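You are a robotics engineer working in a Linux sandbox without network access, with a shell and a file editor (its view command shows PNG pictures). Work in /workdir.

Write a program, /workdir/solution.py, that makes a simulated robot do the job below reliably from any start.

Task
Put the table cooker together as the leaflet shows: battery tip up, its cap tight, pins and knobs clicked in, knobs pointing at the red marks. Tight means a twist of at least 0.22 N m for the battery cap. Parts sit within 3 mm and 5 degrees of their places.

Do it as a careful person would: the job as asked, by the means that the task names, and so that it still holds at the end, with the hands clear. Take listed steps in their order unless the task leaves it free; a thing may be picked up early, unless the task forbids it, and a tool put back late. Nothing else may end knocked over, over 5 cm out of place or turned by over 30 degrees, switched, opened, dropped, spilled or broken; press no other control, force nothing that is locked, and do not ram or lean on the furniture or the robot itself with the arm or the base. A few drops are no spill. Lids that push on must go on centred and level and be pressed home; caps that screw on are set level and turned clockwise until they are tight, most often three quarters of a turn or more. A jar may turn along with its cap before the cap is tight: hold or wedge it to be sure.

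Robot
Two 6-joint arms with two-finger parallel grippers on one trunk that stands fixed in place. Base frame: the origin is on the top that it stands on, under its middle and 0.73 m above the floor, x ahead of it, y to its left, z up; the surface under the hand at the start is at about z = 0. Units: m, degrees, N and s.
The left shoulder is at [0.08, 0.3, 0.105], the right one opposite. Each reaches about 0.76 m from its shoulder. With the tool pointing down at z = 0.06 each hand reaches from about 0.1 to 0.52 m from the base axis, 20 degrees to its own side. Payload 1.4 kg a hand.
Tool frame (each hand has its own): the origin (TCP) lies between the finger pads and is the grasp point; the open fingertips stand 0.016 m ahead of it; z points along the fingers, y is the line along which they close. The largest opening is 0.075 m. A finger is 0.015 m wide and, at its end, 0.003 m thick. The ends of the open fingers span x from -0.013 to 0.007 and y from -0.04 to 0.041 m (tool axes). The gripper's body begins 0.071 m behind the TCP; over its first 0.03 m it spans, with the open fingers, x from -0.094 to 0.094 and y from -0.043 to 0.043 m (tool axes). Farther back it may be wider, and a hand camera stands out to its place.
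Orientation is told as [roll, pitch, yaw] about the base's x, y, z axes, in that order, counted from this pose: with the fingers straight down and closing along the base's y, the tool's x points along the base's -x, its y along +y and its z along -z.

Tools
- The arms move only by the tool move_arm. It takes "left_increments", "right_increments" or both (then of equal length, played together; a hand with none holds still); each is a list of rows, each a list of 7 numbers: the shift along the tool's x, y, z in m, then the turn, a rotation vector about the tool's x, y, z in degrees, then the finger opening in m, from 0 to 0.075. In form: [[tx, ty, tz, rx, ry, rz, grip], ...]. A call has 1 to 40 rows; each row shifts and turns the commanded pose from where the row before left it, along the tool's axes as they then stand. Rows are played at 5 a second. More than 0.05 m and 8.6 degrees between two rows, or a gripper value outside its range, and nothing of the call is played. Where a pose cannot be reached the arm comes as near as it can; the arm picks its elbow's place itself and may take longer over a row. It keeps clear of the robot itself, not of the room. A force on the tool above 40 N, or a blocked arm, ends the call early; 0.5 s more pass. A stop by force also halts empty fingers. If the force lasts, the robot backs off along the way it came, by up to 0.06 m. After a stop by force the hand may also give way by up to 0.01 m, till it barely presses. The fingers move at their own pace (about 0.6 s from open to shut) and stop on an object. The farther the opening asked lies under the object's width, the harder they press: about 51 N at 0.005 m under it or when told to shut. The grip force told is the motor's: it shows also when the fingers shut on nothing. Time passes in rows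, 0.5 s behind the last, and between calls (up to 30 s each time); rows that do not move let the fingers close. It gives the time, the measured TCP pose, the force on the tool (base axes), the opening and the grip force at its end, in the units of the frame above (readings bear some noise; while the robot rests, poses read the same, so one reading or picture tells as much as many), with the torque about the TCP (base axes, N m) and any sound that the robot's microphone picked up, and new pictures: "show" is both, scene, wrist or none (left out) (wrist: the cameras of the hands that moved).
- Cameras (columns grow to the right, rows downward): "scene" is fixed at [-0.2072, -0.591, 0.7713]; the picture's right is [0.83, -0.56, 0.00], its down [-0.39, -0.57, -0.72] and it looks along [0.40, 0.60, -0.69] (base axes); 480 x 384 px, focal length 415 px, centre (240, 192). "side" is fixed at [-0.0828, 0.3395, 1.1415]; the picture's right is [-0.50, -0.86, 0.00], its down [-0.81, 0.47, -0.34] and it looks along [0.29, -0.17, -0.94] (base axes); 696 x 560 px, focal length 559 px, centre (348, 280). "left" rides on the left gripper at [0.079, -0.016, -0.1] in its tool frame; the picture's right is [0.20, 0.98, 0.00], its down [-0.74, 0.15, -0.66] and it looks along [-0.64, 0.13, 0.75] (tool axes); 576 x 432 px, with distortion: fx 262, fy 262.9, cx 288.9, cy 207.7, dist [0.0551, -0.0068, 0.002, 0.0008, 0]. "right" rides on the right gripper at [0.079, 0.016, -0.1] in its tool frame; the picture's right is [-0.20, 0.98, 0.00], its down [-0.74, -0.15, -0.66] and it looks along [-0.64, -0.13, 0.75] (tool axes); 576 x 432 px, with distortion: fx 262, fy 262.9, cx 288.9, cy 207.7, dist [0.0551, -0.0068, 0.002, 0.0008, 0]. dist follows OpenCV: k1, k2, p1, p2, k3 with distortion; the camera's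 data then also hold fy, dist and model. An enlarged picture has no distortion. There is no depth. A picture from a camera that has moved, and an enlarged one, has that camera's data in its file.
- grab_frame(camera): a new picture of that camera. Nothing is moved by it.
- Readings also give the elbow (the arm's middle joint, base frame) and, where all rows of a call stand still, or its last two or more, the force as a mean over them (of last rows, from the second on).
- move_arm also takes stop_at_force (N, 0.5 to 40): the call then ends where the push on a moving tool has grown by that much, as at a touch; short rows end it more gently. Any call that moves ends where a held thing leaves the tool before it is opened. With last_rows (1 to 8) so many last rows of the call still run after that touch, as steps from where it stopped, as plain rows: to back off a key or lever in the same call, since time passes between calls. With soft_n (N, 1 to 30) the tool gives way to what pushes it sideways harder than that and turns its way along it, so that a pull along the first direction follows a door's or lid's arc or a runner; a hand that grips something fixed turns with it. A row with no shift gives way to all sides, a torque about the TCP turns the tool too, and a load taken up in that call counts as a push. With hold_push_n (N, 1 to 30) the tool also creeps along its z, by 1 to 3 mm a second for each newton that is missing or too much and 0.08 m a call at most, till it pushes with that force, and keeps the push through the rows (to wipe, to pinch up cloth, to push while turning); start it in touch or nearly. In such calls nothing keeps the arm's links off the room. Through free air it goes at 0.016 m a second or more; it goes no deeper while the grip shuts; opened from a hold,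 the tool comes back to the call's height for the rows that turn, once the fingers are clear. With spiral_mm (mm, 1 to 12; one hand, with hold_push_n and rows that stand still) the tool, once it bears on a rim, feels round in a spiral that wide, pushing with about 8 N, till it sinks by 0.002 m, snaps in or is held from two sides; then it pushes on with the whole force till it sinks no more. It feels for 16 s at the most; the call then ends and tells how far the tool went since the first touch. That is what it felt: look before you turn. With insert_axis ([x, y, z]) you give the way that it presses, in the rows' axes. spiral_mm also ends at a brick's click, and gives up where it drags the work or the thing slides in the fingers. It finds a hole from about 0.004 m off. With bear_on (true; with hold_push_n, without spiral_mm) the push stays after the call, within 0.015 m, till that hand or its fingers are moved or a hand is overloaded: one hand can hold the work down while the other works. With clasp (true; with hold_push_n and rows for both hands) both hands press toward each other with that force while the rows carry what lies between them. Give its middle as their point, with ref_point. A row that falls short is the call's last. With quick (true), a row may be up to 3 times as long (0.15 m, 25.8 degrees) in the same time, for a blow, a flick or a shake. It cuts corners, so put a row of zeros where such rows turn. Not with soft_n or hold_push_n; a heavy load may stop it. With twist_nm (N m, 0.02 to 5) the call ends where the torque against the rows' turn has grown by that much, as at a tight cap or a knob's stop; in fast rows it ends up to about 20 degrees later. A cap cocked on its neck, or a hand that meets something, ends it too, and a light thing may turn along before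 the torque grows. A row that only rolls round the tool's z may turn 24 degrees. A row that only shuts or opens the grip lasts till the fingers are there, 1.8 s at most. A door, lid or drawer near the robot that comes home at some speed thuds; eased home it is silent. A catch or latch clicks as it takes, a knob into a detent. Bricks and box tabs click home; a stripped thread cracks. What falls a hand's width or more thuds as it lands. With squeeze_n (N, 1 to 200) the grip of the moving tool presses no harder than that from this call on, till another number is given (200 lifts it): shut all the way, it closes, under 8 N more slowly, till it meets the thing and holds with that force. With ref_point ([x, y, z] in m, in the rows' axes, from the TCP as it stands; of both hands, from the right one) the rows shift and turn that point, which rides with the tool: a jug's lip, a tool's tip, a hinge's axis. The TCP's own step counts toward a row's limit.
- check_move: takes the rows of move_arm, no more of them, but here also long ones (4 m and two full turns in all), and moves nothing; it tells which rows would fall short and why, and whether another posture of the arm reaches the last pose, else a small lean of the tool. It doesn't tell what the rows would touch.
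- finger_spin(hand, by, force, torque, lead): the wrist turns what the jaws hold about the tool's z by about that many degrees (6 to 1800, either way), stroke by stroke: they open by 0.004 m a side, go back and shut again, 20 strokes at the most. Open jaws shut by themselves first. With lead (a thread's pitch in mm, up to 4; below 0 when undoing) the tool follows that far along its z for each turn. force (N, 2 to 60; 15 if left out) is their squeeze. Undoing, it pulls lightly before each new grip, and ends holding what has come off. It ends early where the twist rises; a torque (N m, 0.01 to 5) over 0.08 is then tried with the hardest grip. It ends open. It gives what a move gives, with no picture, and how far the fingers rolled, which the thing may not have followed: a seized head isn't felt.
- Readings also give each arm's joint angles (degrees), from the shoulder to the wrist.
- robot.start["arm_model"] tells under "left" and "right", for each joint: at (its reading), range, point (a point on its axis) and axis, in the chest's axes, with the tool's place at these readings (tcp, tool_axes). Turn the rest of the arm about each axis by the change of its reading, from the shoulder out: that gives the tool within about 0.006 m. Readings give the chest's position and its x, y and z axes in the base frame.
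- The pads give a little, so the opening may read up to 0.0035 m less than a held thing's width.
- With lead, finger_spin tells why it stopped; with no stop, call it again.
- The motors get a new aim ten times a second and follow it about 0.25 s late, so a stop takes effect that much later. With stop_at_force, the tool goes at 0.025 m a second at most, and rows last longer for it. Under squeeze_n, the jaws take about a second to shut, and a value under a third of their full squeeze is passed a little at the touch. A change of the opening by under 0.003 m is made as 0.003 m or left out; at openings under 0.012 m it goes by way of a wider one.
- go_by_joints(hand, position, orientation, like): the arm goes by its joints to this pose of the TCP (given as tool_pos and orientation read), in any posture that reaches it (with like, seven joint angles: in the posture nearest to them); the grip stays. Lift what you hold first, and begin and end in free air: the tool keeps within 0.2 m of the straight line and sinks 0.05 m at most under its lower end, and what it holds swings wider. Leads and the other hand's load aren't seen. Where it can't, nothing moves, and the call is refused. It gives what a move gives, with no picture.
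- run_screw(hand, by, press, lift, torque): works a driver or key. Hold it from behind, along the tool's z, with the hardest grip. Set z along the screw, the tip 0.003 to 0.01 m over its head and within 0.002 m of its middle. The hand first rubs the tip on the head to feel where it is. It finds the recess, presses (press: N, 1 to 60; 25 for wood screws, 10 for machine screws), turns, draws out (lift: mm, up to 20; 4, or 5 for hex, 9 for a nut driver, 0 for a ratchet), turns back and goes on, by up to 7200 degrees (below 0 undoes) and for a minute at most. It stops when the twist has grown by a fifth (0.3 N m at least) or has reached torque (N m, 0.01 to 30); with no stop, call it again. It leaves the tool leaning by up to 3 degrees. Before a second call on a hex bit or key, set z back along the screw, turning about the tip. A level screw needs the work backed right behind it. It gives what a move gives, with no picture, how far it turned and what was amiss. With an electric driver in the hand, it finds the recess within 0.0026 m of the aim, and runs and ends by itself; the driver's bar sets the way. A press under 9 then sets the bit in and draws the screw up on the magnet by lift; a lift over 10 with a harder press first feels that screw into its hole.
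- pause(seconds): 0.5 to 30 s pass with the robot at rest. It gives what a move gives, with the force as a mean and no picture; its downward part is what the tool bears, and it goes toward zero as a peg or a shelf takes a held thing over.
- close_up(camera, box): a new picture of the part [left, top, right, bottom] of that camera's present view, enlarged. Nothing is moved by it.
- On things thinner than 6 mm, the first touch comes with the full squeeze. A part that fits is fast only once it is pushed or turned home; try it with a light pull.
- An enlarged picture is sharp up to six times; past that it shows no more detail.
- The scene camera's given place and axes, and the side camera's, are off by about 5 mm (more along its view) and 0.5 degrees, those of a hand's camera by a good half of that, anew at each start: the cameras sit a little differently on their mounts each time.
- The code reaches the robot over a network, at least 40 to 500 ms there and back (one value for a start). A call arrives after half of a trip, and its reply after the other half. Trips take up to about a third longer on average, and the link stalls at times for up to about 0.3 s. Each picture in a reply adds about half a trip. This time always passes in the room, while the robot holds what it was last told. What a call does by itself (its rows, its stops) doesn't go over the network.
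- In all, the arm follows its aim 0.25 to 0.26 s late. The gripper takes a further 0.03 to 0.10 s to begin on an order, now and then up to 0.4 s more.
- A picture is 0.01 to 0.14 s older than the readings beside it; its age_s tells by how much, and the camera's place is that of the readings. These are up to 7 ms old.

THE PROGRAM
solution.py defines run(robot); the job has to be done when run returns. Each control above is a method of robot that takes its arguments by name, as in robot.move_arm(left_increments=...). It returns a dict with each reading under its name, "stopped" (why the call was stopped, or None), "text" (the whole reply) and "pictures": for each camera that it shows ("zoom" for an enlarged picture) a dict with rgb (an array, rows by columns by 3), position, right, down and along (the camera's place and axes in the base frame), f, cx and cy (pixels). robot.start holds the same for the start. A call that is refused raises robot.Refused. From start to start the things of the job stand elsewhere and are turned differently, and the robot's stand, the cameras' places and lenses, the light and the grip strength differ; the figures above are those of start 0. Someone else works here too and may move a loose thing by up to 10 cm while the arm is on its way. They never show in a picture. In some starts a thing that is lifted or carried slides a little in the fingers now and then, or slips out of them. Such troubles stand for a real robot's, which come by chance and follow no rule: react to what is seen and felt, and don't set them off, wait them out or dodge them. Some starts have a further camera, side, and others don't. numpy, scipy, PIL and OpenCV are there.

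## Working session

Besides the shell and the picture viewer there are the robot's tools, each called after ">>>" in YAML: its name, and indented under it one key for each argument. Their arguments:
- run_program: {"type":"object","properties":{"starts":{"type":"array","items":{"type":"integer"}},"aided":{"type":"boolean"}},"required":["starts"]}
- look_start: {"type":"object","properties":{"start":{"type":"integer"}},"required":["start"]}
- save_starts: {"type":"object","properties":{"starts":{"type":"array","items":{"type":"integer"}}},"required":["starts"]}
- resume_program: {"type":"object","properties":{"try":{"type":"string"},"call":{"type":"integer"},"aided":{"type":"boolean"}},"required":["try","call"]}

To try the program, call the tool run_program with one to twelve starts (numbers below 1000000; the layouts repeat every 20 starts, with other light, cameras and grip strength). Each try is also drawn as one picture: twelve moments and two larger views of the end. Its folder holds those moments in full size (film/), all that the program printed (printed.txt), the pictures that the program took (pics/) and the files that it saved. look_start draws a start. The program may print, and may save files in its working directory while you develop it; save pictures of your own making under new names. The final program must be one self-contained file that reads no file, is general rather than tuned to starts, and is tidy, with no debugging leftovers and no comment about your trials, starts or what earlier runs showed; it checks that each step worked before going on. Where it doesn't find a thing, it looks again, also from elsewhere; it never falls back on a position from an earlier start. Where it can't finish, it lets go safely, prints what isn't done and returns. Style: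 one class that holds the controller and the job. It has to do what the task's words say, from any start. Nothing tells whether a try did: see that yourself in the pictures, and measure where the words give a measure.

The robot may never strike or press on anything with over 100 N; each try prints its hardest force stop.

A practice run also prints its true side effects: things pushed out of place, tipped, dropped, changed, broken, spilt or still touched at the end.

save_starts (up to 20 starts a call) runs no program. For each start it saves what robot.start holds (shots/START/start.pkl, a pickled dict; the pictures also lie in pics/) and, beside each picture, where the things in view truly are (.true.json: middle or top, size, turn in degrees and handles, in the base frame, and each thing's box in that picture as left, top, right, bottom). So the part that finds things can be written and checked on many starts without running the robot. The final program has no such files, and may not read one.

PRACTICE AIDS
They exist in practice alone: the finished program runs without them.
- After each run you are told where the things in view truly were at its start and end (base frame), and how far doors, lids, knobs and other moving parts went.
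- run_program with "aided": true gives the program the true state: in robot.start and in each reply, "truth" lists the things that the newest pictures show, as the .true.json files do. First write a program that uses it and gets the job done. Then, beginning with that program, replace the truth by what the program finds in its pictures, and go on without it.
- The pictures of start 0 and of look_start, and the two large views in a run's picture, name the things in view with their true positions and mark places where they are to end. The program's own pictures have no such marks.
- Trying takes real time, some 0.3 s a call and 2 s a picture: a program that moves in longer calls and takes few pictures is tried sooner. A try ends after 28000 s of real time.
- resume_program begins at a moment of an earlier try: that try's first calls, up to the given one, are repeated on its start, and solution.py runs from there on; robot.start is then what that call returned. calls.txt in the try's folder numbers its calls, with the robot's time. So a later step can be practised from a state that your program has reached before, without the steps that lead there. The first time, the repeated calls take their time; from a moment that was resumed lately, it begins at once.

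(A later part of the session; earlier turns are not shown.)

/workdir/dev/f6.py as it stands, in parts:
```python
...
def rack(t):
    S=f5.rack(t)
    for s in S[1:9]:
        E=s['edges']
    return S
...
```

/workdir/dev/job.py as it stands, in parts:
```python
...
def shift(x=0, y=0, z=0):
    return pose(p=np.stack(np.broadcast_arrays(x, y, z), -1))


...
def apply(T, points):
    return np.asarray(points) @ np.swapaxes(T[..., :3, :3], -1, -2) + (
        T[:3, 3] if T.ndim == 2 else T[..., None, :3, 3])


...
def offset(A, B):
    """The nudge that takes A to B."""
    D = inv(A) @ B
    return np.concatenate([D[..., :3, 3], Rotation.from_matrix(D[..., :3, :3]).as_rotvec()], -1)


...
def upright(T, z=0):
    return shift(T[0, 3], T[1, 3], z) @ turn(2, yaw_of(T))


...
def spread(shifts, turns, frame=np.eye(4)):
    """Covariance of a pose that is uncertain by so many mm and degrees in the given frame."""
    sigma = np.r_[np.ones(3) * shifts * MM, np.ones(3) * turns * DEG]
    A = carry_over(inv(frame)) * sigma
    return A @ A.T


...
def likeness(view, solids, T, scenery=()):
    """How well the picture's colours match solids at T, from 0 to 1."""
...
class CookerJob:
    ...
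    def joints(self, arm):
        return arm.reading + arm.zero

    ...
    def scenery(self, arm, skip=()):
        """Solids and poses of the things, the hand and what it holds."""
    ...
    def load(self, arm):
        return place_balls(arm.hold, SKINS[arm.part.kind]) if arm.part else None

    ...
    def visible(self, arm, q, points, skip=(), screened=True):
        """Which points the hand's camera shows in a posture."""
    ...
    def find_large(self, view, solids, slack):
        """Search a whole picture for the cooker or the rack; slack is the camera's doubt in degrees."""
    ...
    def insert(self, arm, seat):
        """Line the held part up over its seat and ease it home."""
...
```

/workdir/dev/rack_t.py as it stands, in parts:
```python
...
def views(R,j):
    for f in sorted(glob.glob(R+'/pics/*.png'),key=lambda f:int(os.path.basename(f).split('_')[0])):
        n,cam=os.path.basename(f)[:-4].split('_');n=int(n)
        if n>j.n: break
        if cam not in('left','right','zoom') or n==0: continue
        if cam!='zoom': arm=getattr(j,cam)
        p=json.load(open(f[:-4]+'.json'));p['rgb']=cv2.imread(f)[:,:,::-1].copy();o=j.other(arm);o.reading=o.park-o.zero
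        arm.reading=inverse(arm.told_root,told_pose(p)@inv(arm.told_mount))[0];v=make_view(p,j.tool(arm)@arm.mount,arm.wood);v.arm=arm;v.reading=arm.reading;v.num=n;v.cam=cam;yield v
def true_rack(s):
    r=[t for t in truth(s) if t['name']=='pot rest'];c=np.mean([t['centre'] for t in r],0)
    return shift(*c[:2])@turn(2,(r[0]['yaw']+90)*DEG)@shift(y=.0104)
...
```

```bash
cd /workdir/dev; cat > /tmp/rack2.py <<'EOF'
import sys;sys.path.insert(0,'/workdir/dev')
from rack_t import *
for R in sorted(glob.glob(f'/workdir/runs/{sys.argv[1]}')):
    if not os.path.exists(R+'/ck_survey.pkl'): continue
    s=int(R.split('start')[1]);j=load(R+'/ck_survey.pkl');TR=true_rack(s);j.rack.T=None;I=[]
    for p in j.parts: p.T=None
    for a in j.arms: j.reply[a.side+'_opening']=OPEN
    rough=None
    for v in views(R,j):
        if v.num<66: continue
        if v.cam!='zoom':
            pts=apply(TR,SKINS['rack'][:,:3]+[0,0,.02]);vis=j.visible(v.arm,j.joints(v.arm),pts).mean();rough=None
            if vis>.3:
                f=j.find_large(v,FULL_RACK,.5);rough=f if f.score>.3 else None
        elif rough:
            sc=j.scenery(v.arm);F=[job.fit0(v,FULL_RACK,T,upright(T),spread((9,9,2),(.7,.7,4)),sc,(7,5,3,2,1.3,1)) for T in rough.T@shift(np.arange(-1,2)*RACK_PITCH)]
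            print(s,v.num,f'vis {vis:.2f}',' | '.join(f'{offset(TR,f.T)[0]*1e3:3.0f} {f.score:.2f} '+''.join(str(min(9,int(10*likeness(v,SHAPES['pot rest'],T,sc+[(FULL_RACK,f.T@shift(z=-.3*MM))][:0]+[(SHAPES['rack'],f.T)])))) for T in f.T@RACK_SLOTS) for f in F));rough=None
EOF
(python /tmp/rack2.py '021_start*' > /tmp/o1 &  python /tmp/rack2.py '01[89]_start*' > /tmp/o2; wait); cat /tmp/o1 /tmp/o2
```

```text
76 68 vis 0.78 -39 0.59 0887 |  -1 0.76 8875 |  38 0.56 8750
76 75 vis 0.51   2 0.36 4558 | -36 0.35 5580 | -75 0.39 5800
76 88 vis 0.75 -18 0.38 0111 |  19 0.36 1112 |  62 0.28 1320
76 129 vis 0.59 -37 0.54 0899 |   1 0.67 8999 |  39 0.51 9990
79 71 vis 0.84 -37 0.55 4440 | -75 0.56 4500 | -112 0.51 4000
79 77 vis 1.00 -37 0.60 0565 |   4 0.62 6766 |  39 0.53 6661
79 122 vis 0.68 -40 0.54 0990 |   1 0.64 9900 |  35 0.60 9000
79 134 vis 0.98 -39 0.52 0999 |  -0 0.69 9999 |  37 0.58 9990
80 71 vis 1.00 -39 0.58 0643 |  -0 0.75 6444 |  37 0.63 4441
80 77 vis 0.93 -39 0.34 0110 |  -5 0.41 0000 |  32 0.38 0000
80 83 vis 0.52 -31 0.75 0000 |   0 0.78 0000 |  36 0.71 0000
80 115 vis 0.77 -41 0.59 0990 |  -2 0.69 9908 |  35 0.53 9080
81 133 vis 0.55 -39 0.70 0874 |  -1 0.71 8749 |  37 0.54 7490
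81 151 vis 0.35 -77 0.63 0054 | -39 0.69 0546 |  -1 0.69 5460
81 190 vis 0.73 -35 0.67 0789 |   2 0.69 7999 |  40 0.59 9990
85 71 vis 0.58 -37 0.59 0999 |   2 0.72 9997 |  40 0.73 9970
85 77 vis 0.83 -36 0.73 0754 |   2 0.79 7545 |  41 0.64 5450
85 105 vis 0.78 -40 0.60 0999 |  -1 0.67 9997 |  36 0.69 9960
85 120 vis 0.46 -38 0.69 0999 |   0 0.70 9999 |  38 0.72 9990
88 71 vis 0.90 -36 0.36 0420 |  -3 0.35 2201 |  40 0.37 2013
88 77 vis 0.97 -38 0.67 0777 |   2 0.79 7878 |  40 0.62 8880
88 84 vis 0.70 -32 0.64 0565 |   6 0.77 5667 |  44 0.63 6680
88 117 vis 0.69 -39 0.52 0450 |  -0 0.62 4509 |  37 0.47 5090
88 129 vis 0.85 -37 0.48 0899 |   1 0.61 9999 |  38 0.47 9990
88 139 vis 1.00 -39 0.44 0976 |   3 0.59 9967 |  38 0.48 9891
88 169 vis 0.96 -39 0.46 0899 |  -1 0.59 8999 |  36 0.48 8890
88 221 vis 0.78 -39 0.46 0880 |  -1 0.60 8909 |  35 0.41 9090
88 258 vis 0.71 -42 0.44 0897 |  -2 0.61 9999 |  35 0.57 9980
55 85 vis 0.61 -35 0.62 0877 |   3 0.73 8777 |  41 0.63 7770
55 109 vis 0.87 -37 0.60 0997 |   0 0.73 9998 |  37 0.59 9980
56 127 vis 0.48 -38 0.41 0800 |  -4 0.58 9200 |  37 0.50 0000
56 136 vis 0.57 -35 0.66 0089 |   3 0.70 0899 |  41 0.56 8990
57 68 vis 0.90 -32 0.60 0455 |   7 0.75 5556 |  44 0.62 5570
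57 74 vis 1.00 -32 0.61 0767 |   6 0.73 7677 |  44 0.67 7760
57 82 vis 0.90 -36 0.39 0233 |   1 0.42 3433 |  40 0.36 4440
57 88 vis 0.94 -32 0.67 0767 |   8 0.79 7676 |  43 0.65 6770
57 108 vis 0.86 -40 0.55 1978 |   3 0.63 9986 |  32 0.56 9992
57 139 vis 0.56 -28 0.50 1000 | -73 0.76 0000 | -102 0.68 0000
58 71 vis 0.76 -10 0.40 0013 |  17 0.40 1243 |  62 0.38 1430
58 83 vis 0.64   3 0.79 8768 |  41 0.67 7781 |  79 0.54 7810
58 114 vis 0.92 -35 0.59 0997 |   3 0.70 9999 |  40 0.56 8990
59 72 vis 0.94 -39 0.57 0674 |  -1 0.76 6720 |  37 0.67 7300
59 85 vis 0.86 -26 0.36 0210 |  10 0.41 1111 |  42 0.39 0000
59 117 vis 0.81 -34 0.53 0888 |   4 0.64 8888 |  41 0.51 8880
59 237 vis 1.00 -35 0.00 0000 |   3 0.00 0000 |  41 0.00 0000
59 244 vis 0.92 -35 0.00 0000 |   3 0.00 0000 |  41 0.00 0000
60 73 vis 1.00 -37 0.59 0855 |   3 0.79 8665 |  39 0.71 5650
60 79 vis 0.99 -33 0.41 0000 |  -1 0.84 0000 |  41 0.76 0000
60 86 vis 0.99 -35 0.63 0865 |   4 0.78 8666 |  41 0.68 6661
60 114 vis 0.80 -36 0.53 0989 |   2 0.66 9899 |  40 0.55 8990
61 76 vis 0.65 -36 0.55 0787 |   1 0.67 7867 |  40 0.47 7660
61 124 vis 0.91 -38 0.54 0888 |   1 0.67 9888 |  39 0.49 8880
62 71 vis 0.44 -21 0.44 0030 |  16 0.40 0300 |  54 0.38 3000
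62 83 vis 0.53 -35 0.63 0776 |   3 0.81 7767 |  41 0.62 7670
62 110 vis 0.75 -36 0.68 0999 |   2 0.75 9999 |  39 0.70 9990
62 130 vis 0.46 -36 0.68 0099 |   2 0.69 0999 |  41 0.51 9990
62 162 vis 0.80 -37 0.53 0999 |   1 0.65 9999 |  38 0.54 8990
63 71 vis 0.85 -35 0.62 0655 |   3 0.76 6565 |  41 0.67 5650
63 77 vis 0.77 -36 0.69 0655 |   2 0.77 6557 |  39 0.69 6680
63 85 vis 0.99 -35 0.66 0000 |   2 0.82 0000 |  32 0.78 0000
64 71 vis 0.75 -36 0.59 0666 |   3 0.77 6666 |  37 0.42 4320
64 77 vis 0.58 -30 0.36 1240 | -71 0.39 1300 | -107 0.37 3000
64 84 vis 0.81 -16 0.31 1212 |  18 0.31 2332 |  55 0.29 2200
64 117 vis 0.65 -34 0.56 0999 |   4 0.69 9990 |  41 0.64 9800
64 154 vis 0.49 -45 0.36 1990 | -12 0.41 8900 |  21 0.37 9900
66 80 vis 0.78  -5 0.33 0000 |  27 0.32 0012 |  68 0.35 0000
66 87 vis 0.87 -27 0.52 0887 |  11 0.67 8877 |  49 0.47 8770
66 113 vis 0.43 -32 0.34 0080 | -67 0.40 0900 | -100 0.30 0000
66 119 vis 0.91 -22 0.57 0789 |  16 0.70 7899 |  53 0.57 8890
66 161 vis 0.72 -22 0.58 0899 |  16 0.70 8999 |  53 0.53 9990
69 72 vis 0.85 -39 0.59 0765 |  -0 0.72 7655 |  37 0.63 6550
69 78 vis 0.70 -37 0.74 0655 |   1 0.78 6557 |  39 0.63 5570
69 86 vis 0.86 -32 0.41 0002 |   0 0.40 0022 |  34 0.35 1232
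69 105 vis 0.94 -42 0.53 0765 |  -0 0.72 7657 |  35 0.54 6570
69 135 vis 0.65 -38 0.28 0000 |   2 0.60 0000 |  36 0.00 0000
```

```bash
cd /workdir; ls dev dev/src; wc -l dev/src/*.py; nproc; free -g
```

```text
dev:
V16.pkl
__pycache__
build.py
cal1.py
cal2.py
cal3.py
cal4.py
cal5.py
cfg.json
debug.py
dev_run.py
ease_an.py
ed.py
ex.py
exper.py
f1.py
f2.py
f3.py
f4.py
f5.py
f6.py
f7.py
geo.py
ins.py
job.py
job_v021.py
kin.py
lg.py
m_cooker.py
m_parts.py
ovl.py
ovs.py
pl.py
pl2.py
probe.py
probe_an.py
probe_fit.py
probe_fit2.py
probe_fit3.py
probe_fit4.py
probe_fit5.py
probe_fit6.py
rack_t.py
raw.py
refine.py
restviews.py
selfan.py
shape.py
show.py
src
stats.py
sur.py
sv.py
truth.py

dev/src:
1_base.py
2_solids.py
3_shapes.py
4_vision.py
5_colour.py
6_class.py
7_survey.py
8_search.py
9a_plan.py
9b_handle.py
   164 dev/src/1_base.py
   208 dev/src/2_solids.py
   284 dev/src/3_shapes.py
   144 dev/src/4_vision.py
   129 dev/src/5_colour.py
   374 dev/src/6_class.py
   180 dev/src/7_survey.py
   177 dev/src/8_search.py
   175 dev/src/9a_plan.py
   414 dev/src/9b_handle.py
  2249 total
2
               total        used        free      shared  buff/cache   available
Mem:               3           0           2           0           1           3
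Swap:              0           0           0
```

```bash
cd /workdir/dev; cat src/1_base.py src/2_solids.py
```

```text
"""Put the table cooker together as its leaflet shows.

The hand cameras find the things by colour and measure them by fitting their
edges. Views of the cooker calibrate both arms. Each part is then fetched with
a planned grasp, lined up over its seat, eased in and checked in a picture.
Lengths are in metres and angles in radians; shapes are drawn in millimetres.
"""
import re
from contextlib import suppress
from itertools import product
from types import SimpleNamespace as Record

import cv2
import numpy as np
from scipy.optimize import least_squares
from scipy.sparse.csgraph import dijkstra
from scipy.spatial import ConvexHull, cKDTree
from scipy.spatial.transform import Rotation

MM, DEG = 1e-3, np.pi / 180
X, Y, Z = np.eye(3)
norm, inv = np.linalg.norm, np.linalg.inv


# ---------------------------------------------------------------- poses

def pose(R=np.eye(3), p=(0, 0, 0)):
    p = np.asarray(p, float)
    T = np.zeros(np.broadcast_shapes(R.shape[:-2], p.shape[:-1]) + (4, 4))
    T[..., :3, :3], T[..., :3, 3], T[..., 3, 3] = R, p, 1
    return T


def shift(x=0, y=0, z=0):
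    return pose(p=np.stack(np.broadcast_arrays(x, y, z), -1))


def turn(axis, angle):
    """Rotation about the x, y or z axis (0, 1, 2), as a pose."""
    T = pose(p=np.zeros(np.shape(angle) + (3,)))
    i, j = (axis + 1) % 3, (axis + 2) % 3
    T[..., i, i] = T[..., j, j] = np.cos(angle)
    T[..., j, i], T[..., i, j] = np.sin(angle), -np.sin(angle)
    return T


def apply(T, points):
    return np.asarray(points) @ np.swapaxes(T[..., :3, :3], -1, -2) + (
        T[:3, 3] if T.ndim == 2 else T[..., None, :3, 3])


def nudge(T, step):
    """T moved by a shift and a rotation vector in its own axes."""
    return T @ pose(Rotation.from_rotvec(step[..., 3:]).as_matrix(), step[..., :3])


def offset(A, B):
    """The nudge that takes A to B."""
    D = inv(A) @ B
    return np.concatenate([D[..., :3, 3], Rotation.from_matrix(D[..., :3, :3]).as_rotvec()], -1)


def swing(a, b):
    """The shortest rotation that takes direction a to direction b."""
    axis = np.cross(a, b)
    angle = np.arctan2(norm(axis), a @ b)
    return pose(Rotation.from_rotvec(axis / (norm(axis) + 1e-12) * angle).as_matrix())


def yaw_of(T):
    return np.arctan2(T[1, 0], T[0, 0])


def upright(T, z=0):
    return shift(T[0, 3], T[1, 3], z) @ turn(2, yaw_of(T))


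def raised(tools, height):
    """Tool poses drawn back by a height, as nearly upward as the plane of the fingers allows."""
    up = Z - tools[..., 2:3, 1] * tools[..., :3, 1]
    return pose(p=up * np.asarray(height)[..., None] / norm(up, axis=-1, keepdims=True)) @ tools


def carry_over(T):
    """Matrix that expresses a small nudge of a frame in the frame T inside it."""
    R, p = T[:3, :3], T[:3, 3]
    return np.block([[R.T, R.T @ np.cross(np.eye(3), p).T], [np.zeros((3, 3)), R.T]])


def spread(shifts, turns, frame=np.eye(4)):
    """Covariance of a pose that is uncertain by so many mm and degrees in the given frame."""
    sigma = np.r_[np.ones(3) * shifts * MM, np.ones(3) * turns * DEG]
    A = carry_over(inv(frame)) * sigma
    return A @ A.T


# ---------------------------------------------------------------- the arms

SHOULDER = {'left': shift(.06, .3, .105), 'right': shift(.06, -.3, .105)}
UPPER_ARM, FOREARM, WRIST_LINK, ELBOW_BEND = .264, .2522, .074, 13.76 * DEG
WRIST_IN_TOOL = np.array([-.044, 0, -.1663])
DOWN = turn(1, np.pi)
JOINT_MIN = np.radians([-148, -88, 2, -88, -88, -118])
JOINT_MAX = np.radians([148, 118, 175, 88, 88, 118])
STIFFNESS = np.array([80, 80, 80, 10, 10, 10.])
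OPEN = .075


def links(root, q):
    """Frames of the turret, upper arm, forearm, wrist and tool."""
    q0, q1, q2, q3, q4, q5 = np.moveaxis(q, -1, 0)
    turret = root @ turn(2, q0)
    upper = turret @ shift(.02) @ turn(1, q1 - np.pi / 2)
    fore = upper @ shift(UPPER_ARM) @ turn(1, q2 - ELBOW_BEND)
    wrist = fore @ shift(FOREARM) @ turn(1, q3 + ELBOW_BEND - np.pi / 2) @ shift(z=-WRIST_LINK)
    tool = wrist @ turn(0, -q4) @ turn(2, -q5) @ DOWN @ pose(p=-WRIST_IN_TOOL)
    return turret, upper, fore, wrist, tool


def forward(root, q):
    return links(root, q)[-1]


def inverse(root, T):
    """Joint angles for tool poses, and how far they stay inside their limits."""
    T = inv(root) @ T
    wrist = T[..., :3, 3] + T[..., :3, :3] @ WRIST_IN_TOOL
    q0 = np.arctan2(wrist[..., 1], wrist[..., 0])
    M = turn(2, -q0) @ T @ DOWN
    pitch = np.arctan2(M[..., 0, 2], M[..., 2, 2])
    q4 = np.arcsin(np.clip(M[..., 1, 2], -1, 1))
    q5 = -np.arctan2(M[..., 1, 0], M[..., 1, 1])
    radius = norm(wrist[..., :2], axis=-1)
    r, z = radius - .02 + WRIST_LINK * np.sin(pitch), wrist[..., 2] + WRIST_LINK * np.cos(pitch)
    cosine = (r * r + z * z - UPPER_ARM ** 2 - FOREARM ** 2) / (2 * UPPER_ARM * FOREARM)
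    bend = np.arccos(np.clip(cosine, -1, 1))
    q1 = np.pi / 2 - np.arctan2(z, r) - np.arctan2(FOREARM * np.sin(bend),
                                                   UPPER_ARM + FOREARM * np.cos(bend))
    q2 = bend + ELBOW_BEND
    q = np.stack([q0, q1, q2, pitch + np.pi - q1 - q2, q4, q5], -1)
    room = np.minimum(q - JOINT_MIN, JOINT_MAX - q).min(-1)
    return q, np.minimum.reduce([room, bend - .3, 10 * (radius - .06)])


def push_lead(root, q, point):
    """How far the joints must be led beyond postures for a point of the tool to push down with one newton."""
    heights = apply(forward(root, q[..., None, :] + 1e-6 * np.eye(7, 6)), point[None])[..., 0, 2]
    return (heights[..., 6:] - heights[..., :6]) / 1e-6 / STIFFNESS


def shake(sizes):
    """Rows of a quick to and fro in all joints, in dead bands, that end on a zero."""
    return (sizes * np.resize([0, 1, 0, -1], len(sizes))[::-1])[:, None] * [1.3, 1, -1, 1, 1, 1]


def dead_band(q):
    """How far friction lets each joint trail its command; it grows with the load."""
    turret, upper, fore, wrist, _ = links(np.eye(4), q)
    shoulder, elbow, hand = [(link - turret)[:3, 3] @ turret[:3, 0] for link in (upper, fore, wrist)]
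    at_elbow = 21 * (hand - elbow)
    at_shoulder = at_elbow + 31 * (elbow - shoulder)
    return np.radians([.3, .17 + .13 * abs(at_shoulder), .17 + .13 * abs(at_elbow), .75, .8, .7])


# ---------------------------------------------------------------- solids

def turned(profile, colour, at=(0, 0), smooth=()):
    """Solid of revolution; the smooth corners of its profile show only as an outline."""
    V, at = np.array(profile, float) * MM, np.array([*at, 0]) * MM
    r, z = V[:, 0].max(), V[:, 1]
    return Record(profile=V, at=at, smooth=smooth, colour=colour, planes=None,
                  low=at + [-r, -r, z.min()], high=at + [r, r, z.max()])


def tube(inner, outer, bottom, top, chamfer=0, inner_chamfer=0, foot_chamfer=0):
    corners = [(inner, bottom), (outer - foot_chamfer, bottom), (outer, bottom + foot_chamfer),
               (outer, top - chamfer), (outer - chamfer, top), (inner + inner_chamfer, top),
               (inner, top - inner_chamfer)]
    return list(dict.fromkeys(corners))


def block(points, colour=None, creases=True):
    """Convex solid; each edge is held as its two ends and the normals of its two faces."""
    P = np.array(points, float) * MM
    hull = ConvexHull(P)
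    normals = hull.equations[:, :3]
    edges = [[P[face[k - 1]], P[face[k - 2]], normals[i], normals[j]]
             for i, face in enumerate(hull.simplices) for k, j in enumerate(hull.neighbors[i])
             if j > i and normals[i] @ normals[j] < .9999]
    edges = np.array(edges)
    return Record(profile=None, planes=np.unique(hull.equations.round(7), axis=0), edges=edges,
                  sharp=creases & ((edges[:, 2] * edges[:, 3]).sum(1) < .9), colour=colour,
                  low=P.min(0), high=P.max(0))


def keep_edges(solid, which):
    solid.edges, solid.sharp = solid.edges[which], solid.sharp[which]


def joined(first, second):
    """Two blocks that share a face, without the seam between them."""
    ends = [cKDTree(s.edges[:, :2].reshape(-1, 3)) for s in (second, first)]
    for s, other in zip((first, second), ends):
        keep_edges(s, other.query(s.edges[:, :2])[0].max(1) > 1e-6)
    return [first, second]


def patch(corners, z, colour=None):
    """A flat mark on a level face."""
    s = block([(x, y, z + d) for x, y in corners for d in (-.02, .02)], colour)
    keep_edges(s, s.edges[:, :2, 2].min(1) > z * MM)
    return s


def box(xs, ys, zs, chamfer=0):
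    sides = np.array([xs, ys, zs], float)
    inset = sides + [chamfer, -chamfer]
    return [p for k in range(3) for p in product(*np.where(np.arange(3)[:, None] == k, sides, inset))]


def slab(xs, ys, zs, radius, bevel):
    """Corners of a box with rounded upright edges and a bevelled top."""
    centres = [(xs[1] - radius, ys[1] - radius), (xs[0] + radius, ys[1] - radius),
               (xs[0] + radius, ys[0] + radius), (xs[1] - radius, ys[0] + radius)]
    levels = [(radius, zs[0]), (radius, zs[1] - bevel), (radius - bevel, zs[1])]
    return [(x + r * np.cos(a), y + r * np.sin(a), z) for k, (x, y) in enumerate(centres)
            for a in np.linspace(k, k + 1, 5) * np.pi / 2 for r, z in levels]


def plate(polygon, half_thickness, chamfer):
    """For each corner of a polygon in x and z, the four corners of a chamfered plate."""
    P = np.array(polygon, float)
    D = np.roll(P, -1, 0) - P
    N = D[:, ::-1] * [-1, 1] / norm(D, axis=1)[:, None]
    M = np.roll(N, 1, 0)
    inset = P + chamfer * (N + M) / (1 + (N * M).sum(1))[:, None]
    return np.array([[(x, s * y, z) for (x, z), y in ((p, half_thickness - chamfer), (q, half_thickness))
                      for s in (1, -1)] for p, q in zip(P, inset)])


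def moved(solids, T):
    """Copies of solids at an upright pose."""
    copies = [Record(**vars(s)) for s in solids]
    for s in copies:
        if s.profile is None:
            s.planes = s.planes @ inv(T)
            s.edges = np.concatenate([apply(T, s.edges[:, :2]), s.edges[:, 2:] @ T[:3, :3].T], 1)
            ends = apply(T, list(product(*zip(s.low, s.high))))
            s.low, s.high = ends.min(0), ends.max(0)
        else:
            step = apply(T, s.at) - s.at
            s.at, s.low, s.high = s.at + step, s.low + step, s.high + step
    return copies


def bounds(solids):
    return np.min([s.low for s in solids], 0), np.max([s.high for s in solids], 0)


def box_distance(low, high, points):
    return norm(np.maximum(np.maximum(low - points, points - high), 0), axis=-1)


def distance(solids, points):
    """Signed distance of points from the solids; a lower bound where they are far off."""
    best = np.full(len(points), np.inf)
    for s in solids:
        d = box_distance(s.low, s.high, points)
        near = d < .07
        if s.profile is None:
            outside = (points[near] @ s.planes[:, :3].T + s.planes[:, 3]).max(1)
            d[near] = np.where(outside > 0, np.maximum(outside, d[near]), outside)
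        else:
            local = points[near] - s.at
            P = np.c_[norm(local[:, :2], axis=1), local[:, 2]][:, None] - s.profile
            D = np.roll(s.profile, -1, 0) - s.profile
            t = np.clip((P * D).sum(2) / (D * D).sum(1), 0, 1)
            crossed = ((P[..., 1] >= 0) != (P[..., 1] >= D[:, 1])) & (
                (P[..., 0] * D[:, 1] - P[..., 1] * D[:, 0]) * D[:, 1] < 0)
            d[near] = norm(P - t[..., None] * D, axis=2).min(1) * (1 - 2 * (crossed.sum(1) % 2))
        best = np.minimum(best, d)
    return best


@np.errstate(all='ignore')
def cast(solids, origins, rays, near=0.):
    """Where in (near, 1) the rays origin + t * ray first hit, and which solid (-1: none)."""
    origins, near = np.broadcast_to(origins, rays.shape), np.broadcast_to(near, len(rays))
    best, which = np.ones(len(rays)), np.full(len(rays), -1)
    for k, s in enumerate(solids):
        a, b = (s.low - 1e-6 - origins) / rays, (s.high + 1e-6 - origins) / rays
        i = np.flatnonzero(np.maximum(np.minimum(a, b).max(1), near)
                           < np.minimum(np.maximum(a, b).min(1), best))
        if not len(i):
            continue
        if s.profile is None:
            slope = rays[i] @ s.planes[:, :3].T
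            t = -(origins[i] @ s.planes[:, :3].T + s.planes[:, 3]) / slope
            enter = np.maximum(np.where(slope < 0, t, -np.inf).max(1), near[i])
            t = np.where(enter < np.where(slope >= 0, t, np.inf).min(1) - 1e-5, enter, np.inf)
        else:
            t = profile_hits(s.profile, origins[i] - s.at, rays[i])
            t = np.where(t > near[i, None], t, np.inf).min(1)
        i, t = i[t < best[i]], t[t < best[i]]
        best[i], which[i] = t, k
    return best, which


def profile_hits(V, origins, rays):
    """Where rays meet each flat or conical face of a turned solid (inf: nowhere)."""
    D = np.roll(V, -1, 0) - V
    flat = abs(D[:, 1]) < 1e-7
    A, B, C = [(u[:, :2] * v[:, :2]).sum(1)[:, None]
               for u, v in ((rays, rays), (origins, rays), (origins, origins))]
    z, dz = origins[:, 2:], rays[:, 2:]
    t = (V[flat, 1] - z) / dz
    along = (np.sqrt(A * t * t + 2 * B * t + C) - V[flat, 0]) / D[flat, 0]
    hits = [np.where((along >= 0) & (along <= 1), t, np.inf)]
    V, D = V[~flat], D[~flat]
    r, dr = V[:, 0] + D[:, 0] / D[:, 1] * (z - V[:, 1]), D[:, 0] / D[:, 1] * dz
    a, b, c = A - dr * dr, B - r * dr, C - r * r
    root = np.sqrt(b * b - a * c)
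    for t in ((-b - root) / a, (-b + root) / a):
        along = (z + t * dz - V[:, 1]) / D[:, 1]
        hits.append(np.where((along >= 0) & (along <= 1) & (root > 1e-7), t, np.inf))
    return np.hstack(hits)


def in_sight(scenery, points, eye):
    """Which points no (solids, pose) of the scenery hides from the eye."""
    free = np.ones(len(points), bool)
    for solids, T in scenery:
        P = apply(inv(T), points[free])
        rays = apply(inv(T), eye) - P
        free[free] = cast(solids, P, rays, .25 * MM / norm(rays, axis=1))[1] < 0
    return free


def outline(solids, eye, step):
    """Points, tangents and edge numbers along the edges that face the eye."""
    pieces = []

    def add_line(a, b):
        count = int(norm(b - a) / step + .5)
        t = (np.arange(count)[:, None] + .5) / max(count, 1)
        pieces.append((a + t * (b - a), np.tile((b - a) / norm(b - a), (count, 1))))

    for s in solids:
        if s.profile is None:
            front, back = [((eye - s.edges[:, 0]) * s.edges[:, j]).sum(1) > 0 for j in (2, 3)]
            for a, b, _, _ in s.edges[(front ^ back) | (front & s.sharp)]:
                add_line(a, b)
            continue
        c, D = eye - s.at, np.roll(s.profile, -1, 0) - s.profile
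        N = D[:, ::-1] * [1, -1]
        for i, (r, z) in enumerate(s.profile):
            if r > 0:
                angles = np.linspace(0, 2 * np.pi, max(int(2 * np.pi * r / step), 12), endpoint=False)
                U = np.c_[np.cos(angles), np.sin(angles), 0 * angles]
                front, back = [n[0] * (U @ c - r) + n[1] * (c[2] - z) > 0 for n in (N[i - 1], N[i])]
                U = U[front ^ back if i in s.smooth else front | back]
                pieces.append((s.at + U * r + z * Z, np.cross(Z, U)))
            if abs(D[i, 1]) > 1.2 * MM and 2 * r + D[i, 0] > 0:
                grazing = (r - N[i, 1] * (c[2] - z) / N[i, 0]) / (norm(c[:2]) + 1e-9)
                for sign in (1, -1) if abs(grazing) < 1 else ():
                    a = np.arctan2(c[1], c[0]) + sign * np.arccos(grazing)
                    B = np.array([[np.cos(a), np.sin(a), 0], Z])
                    add_line(s.at + s.profile[i] @ B, s.at + (s.profile[i] + D[i]) @ B)
    points, tangents = map(np.vstack, zip(*pieces))
    return points, tangents, np.repeat(np.arange(len(pieces)), [len(p) for p, _ in pieces])
```

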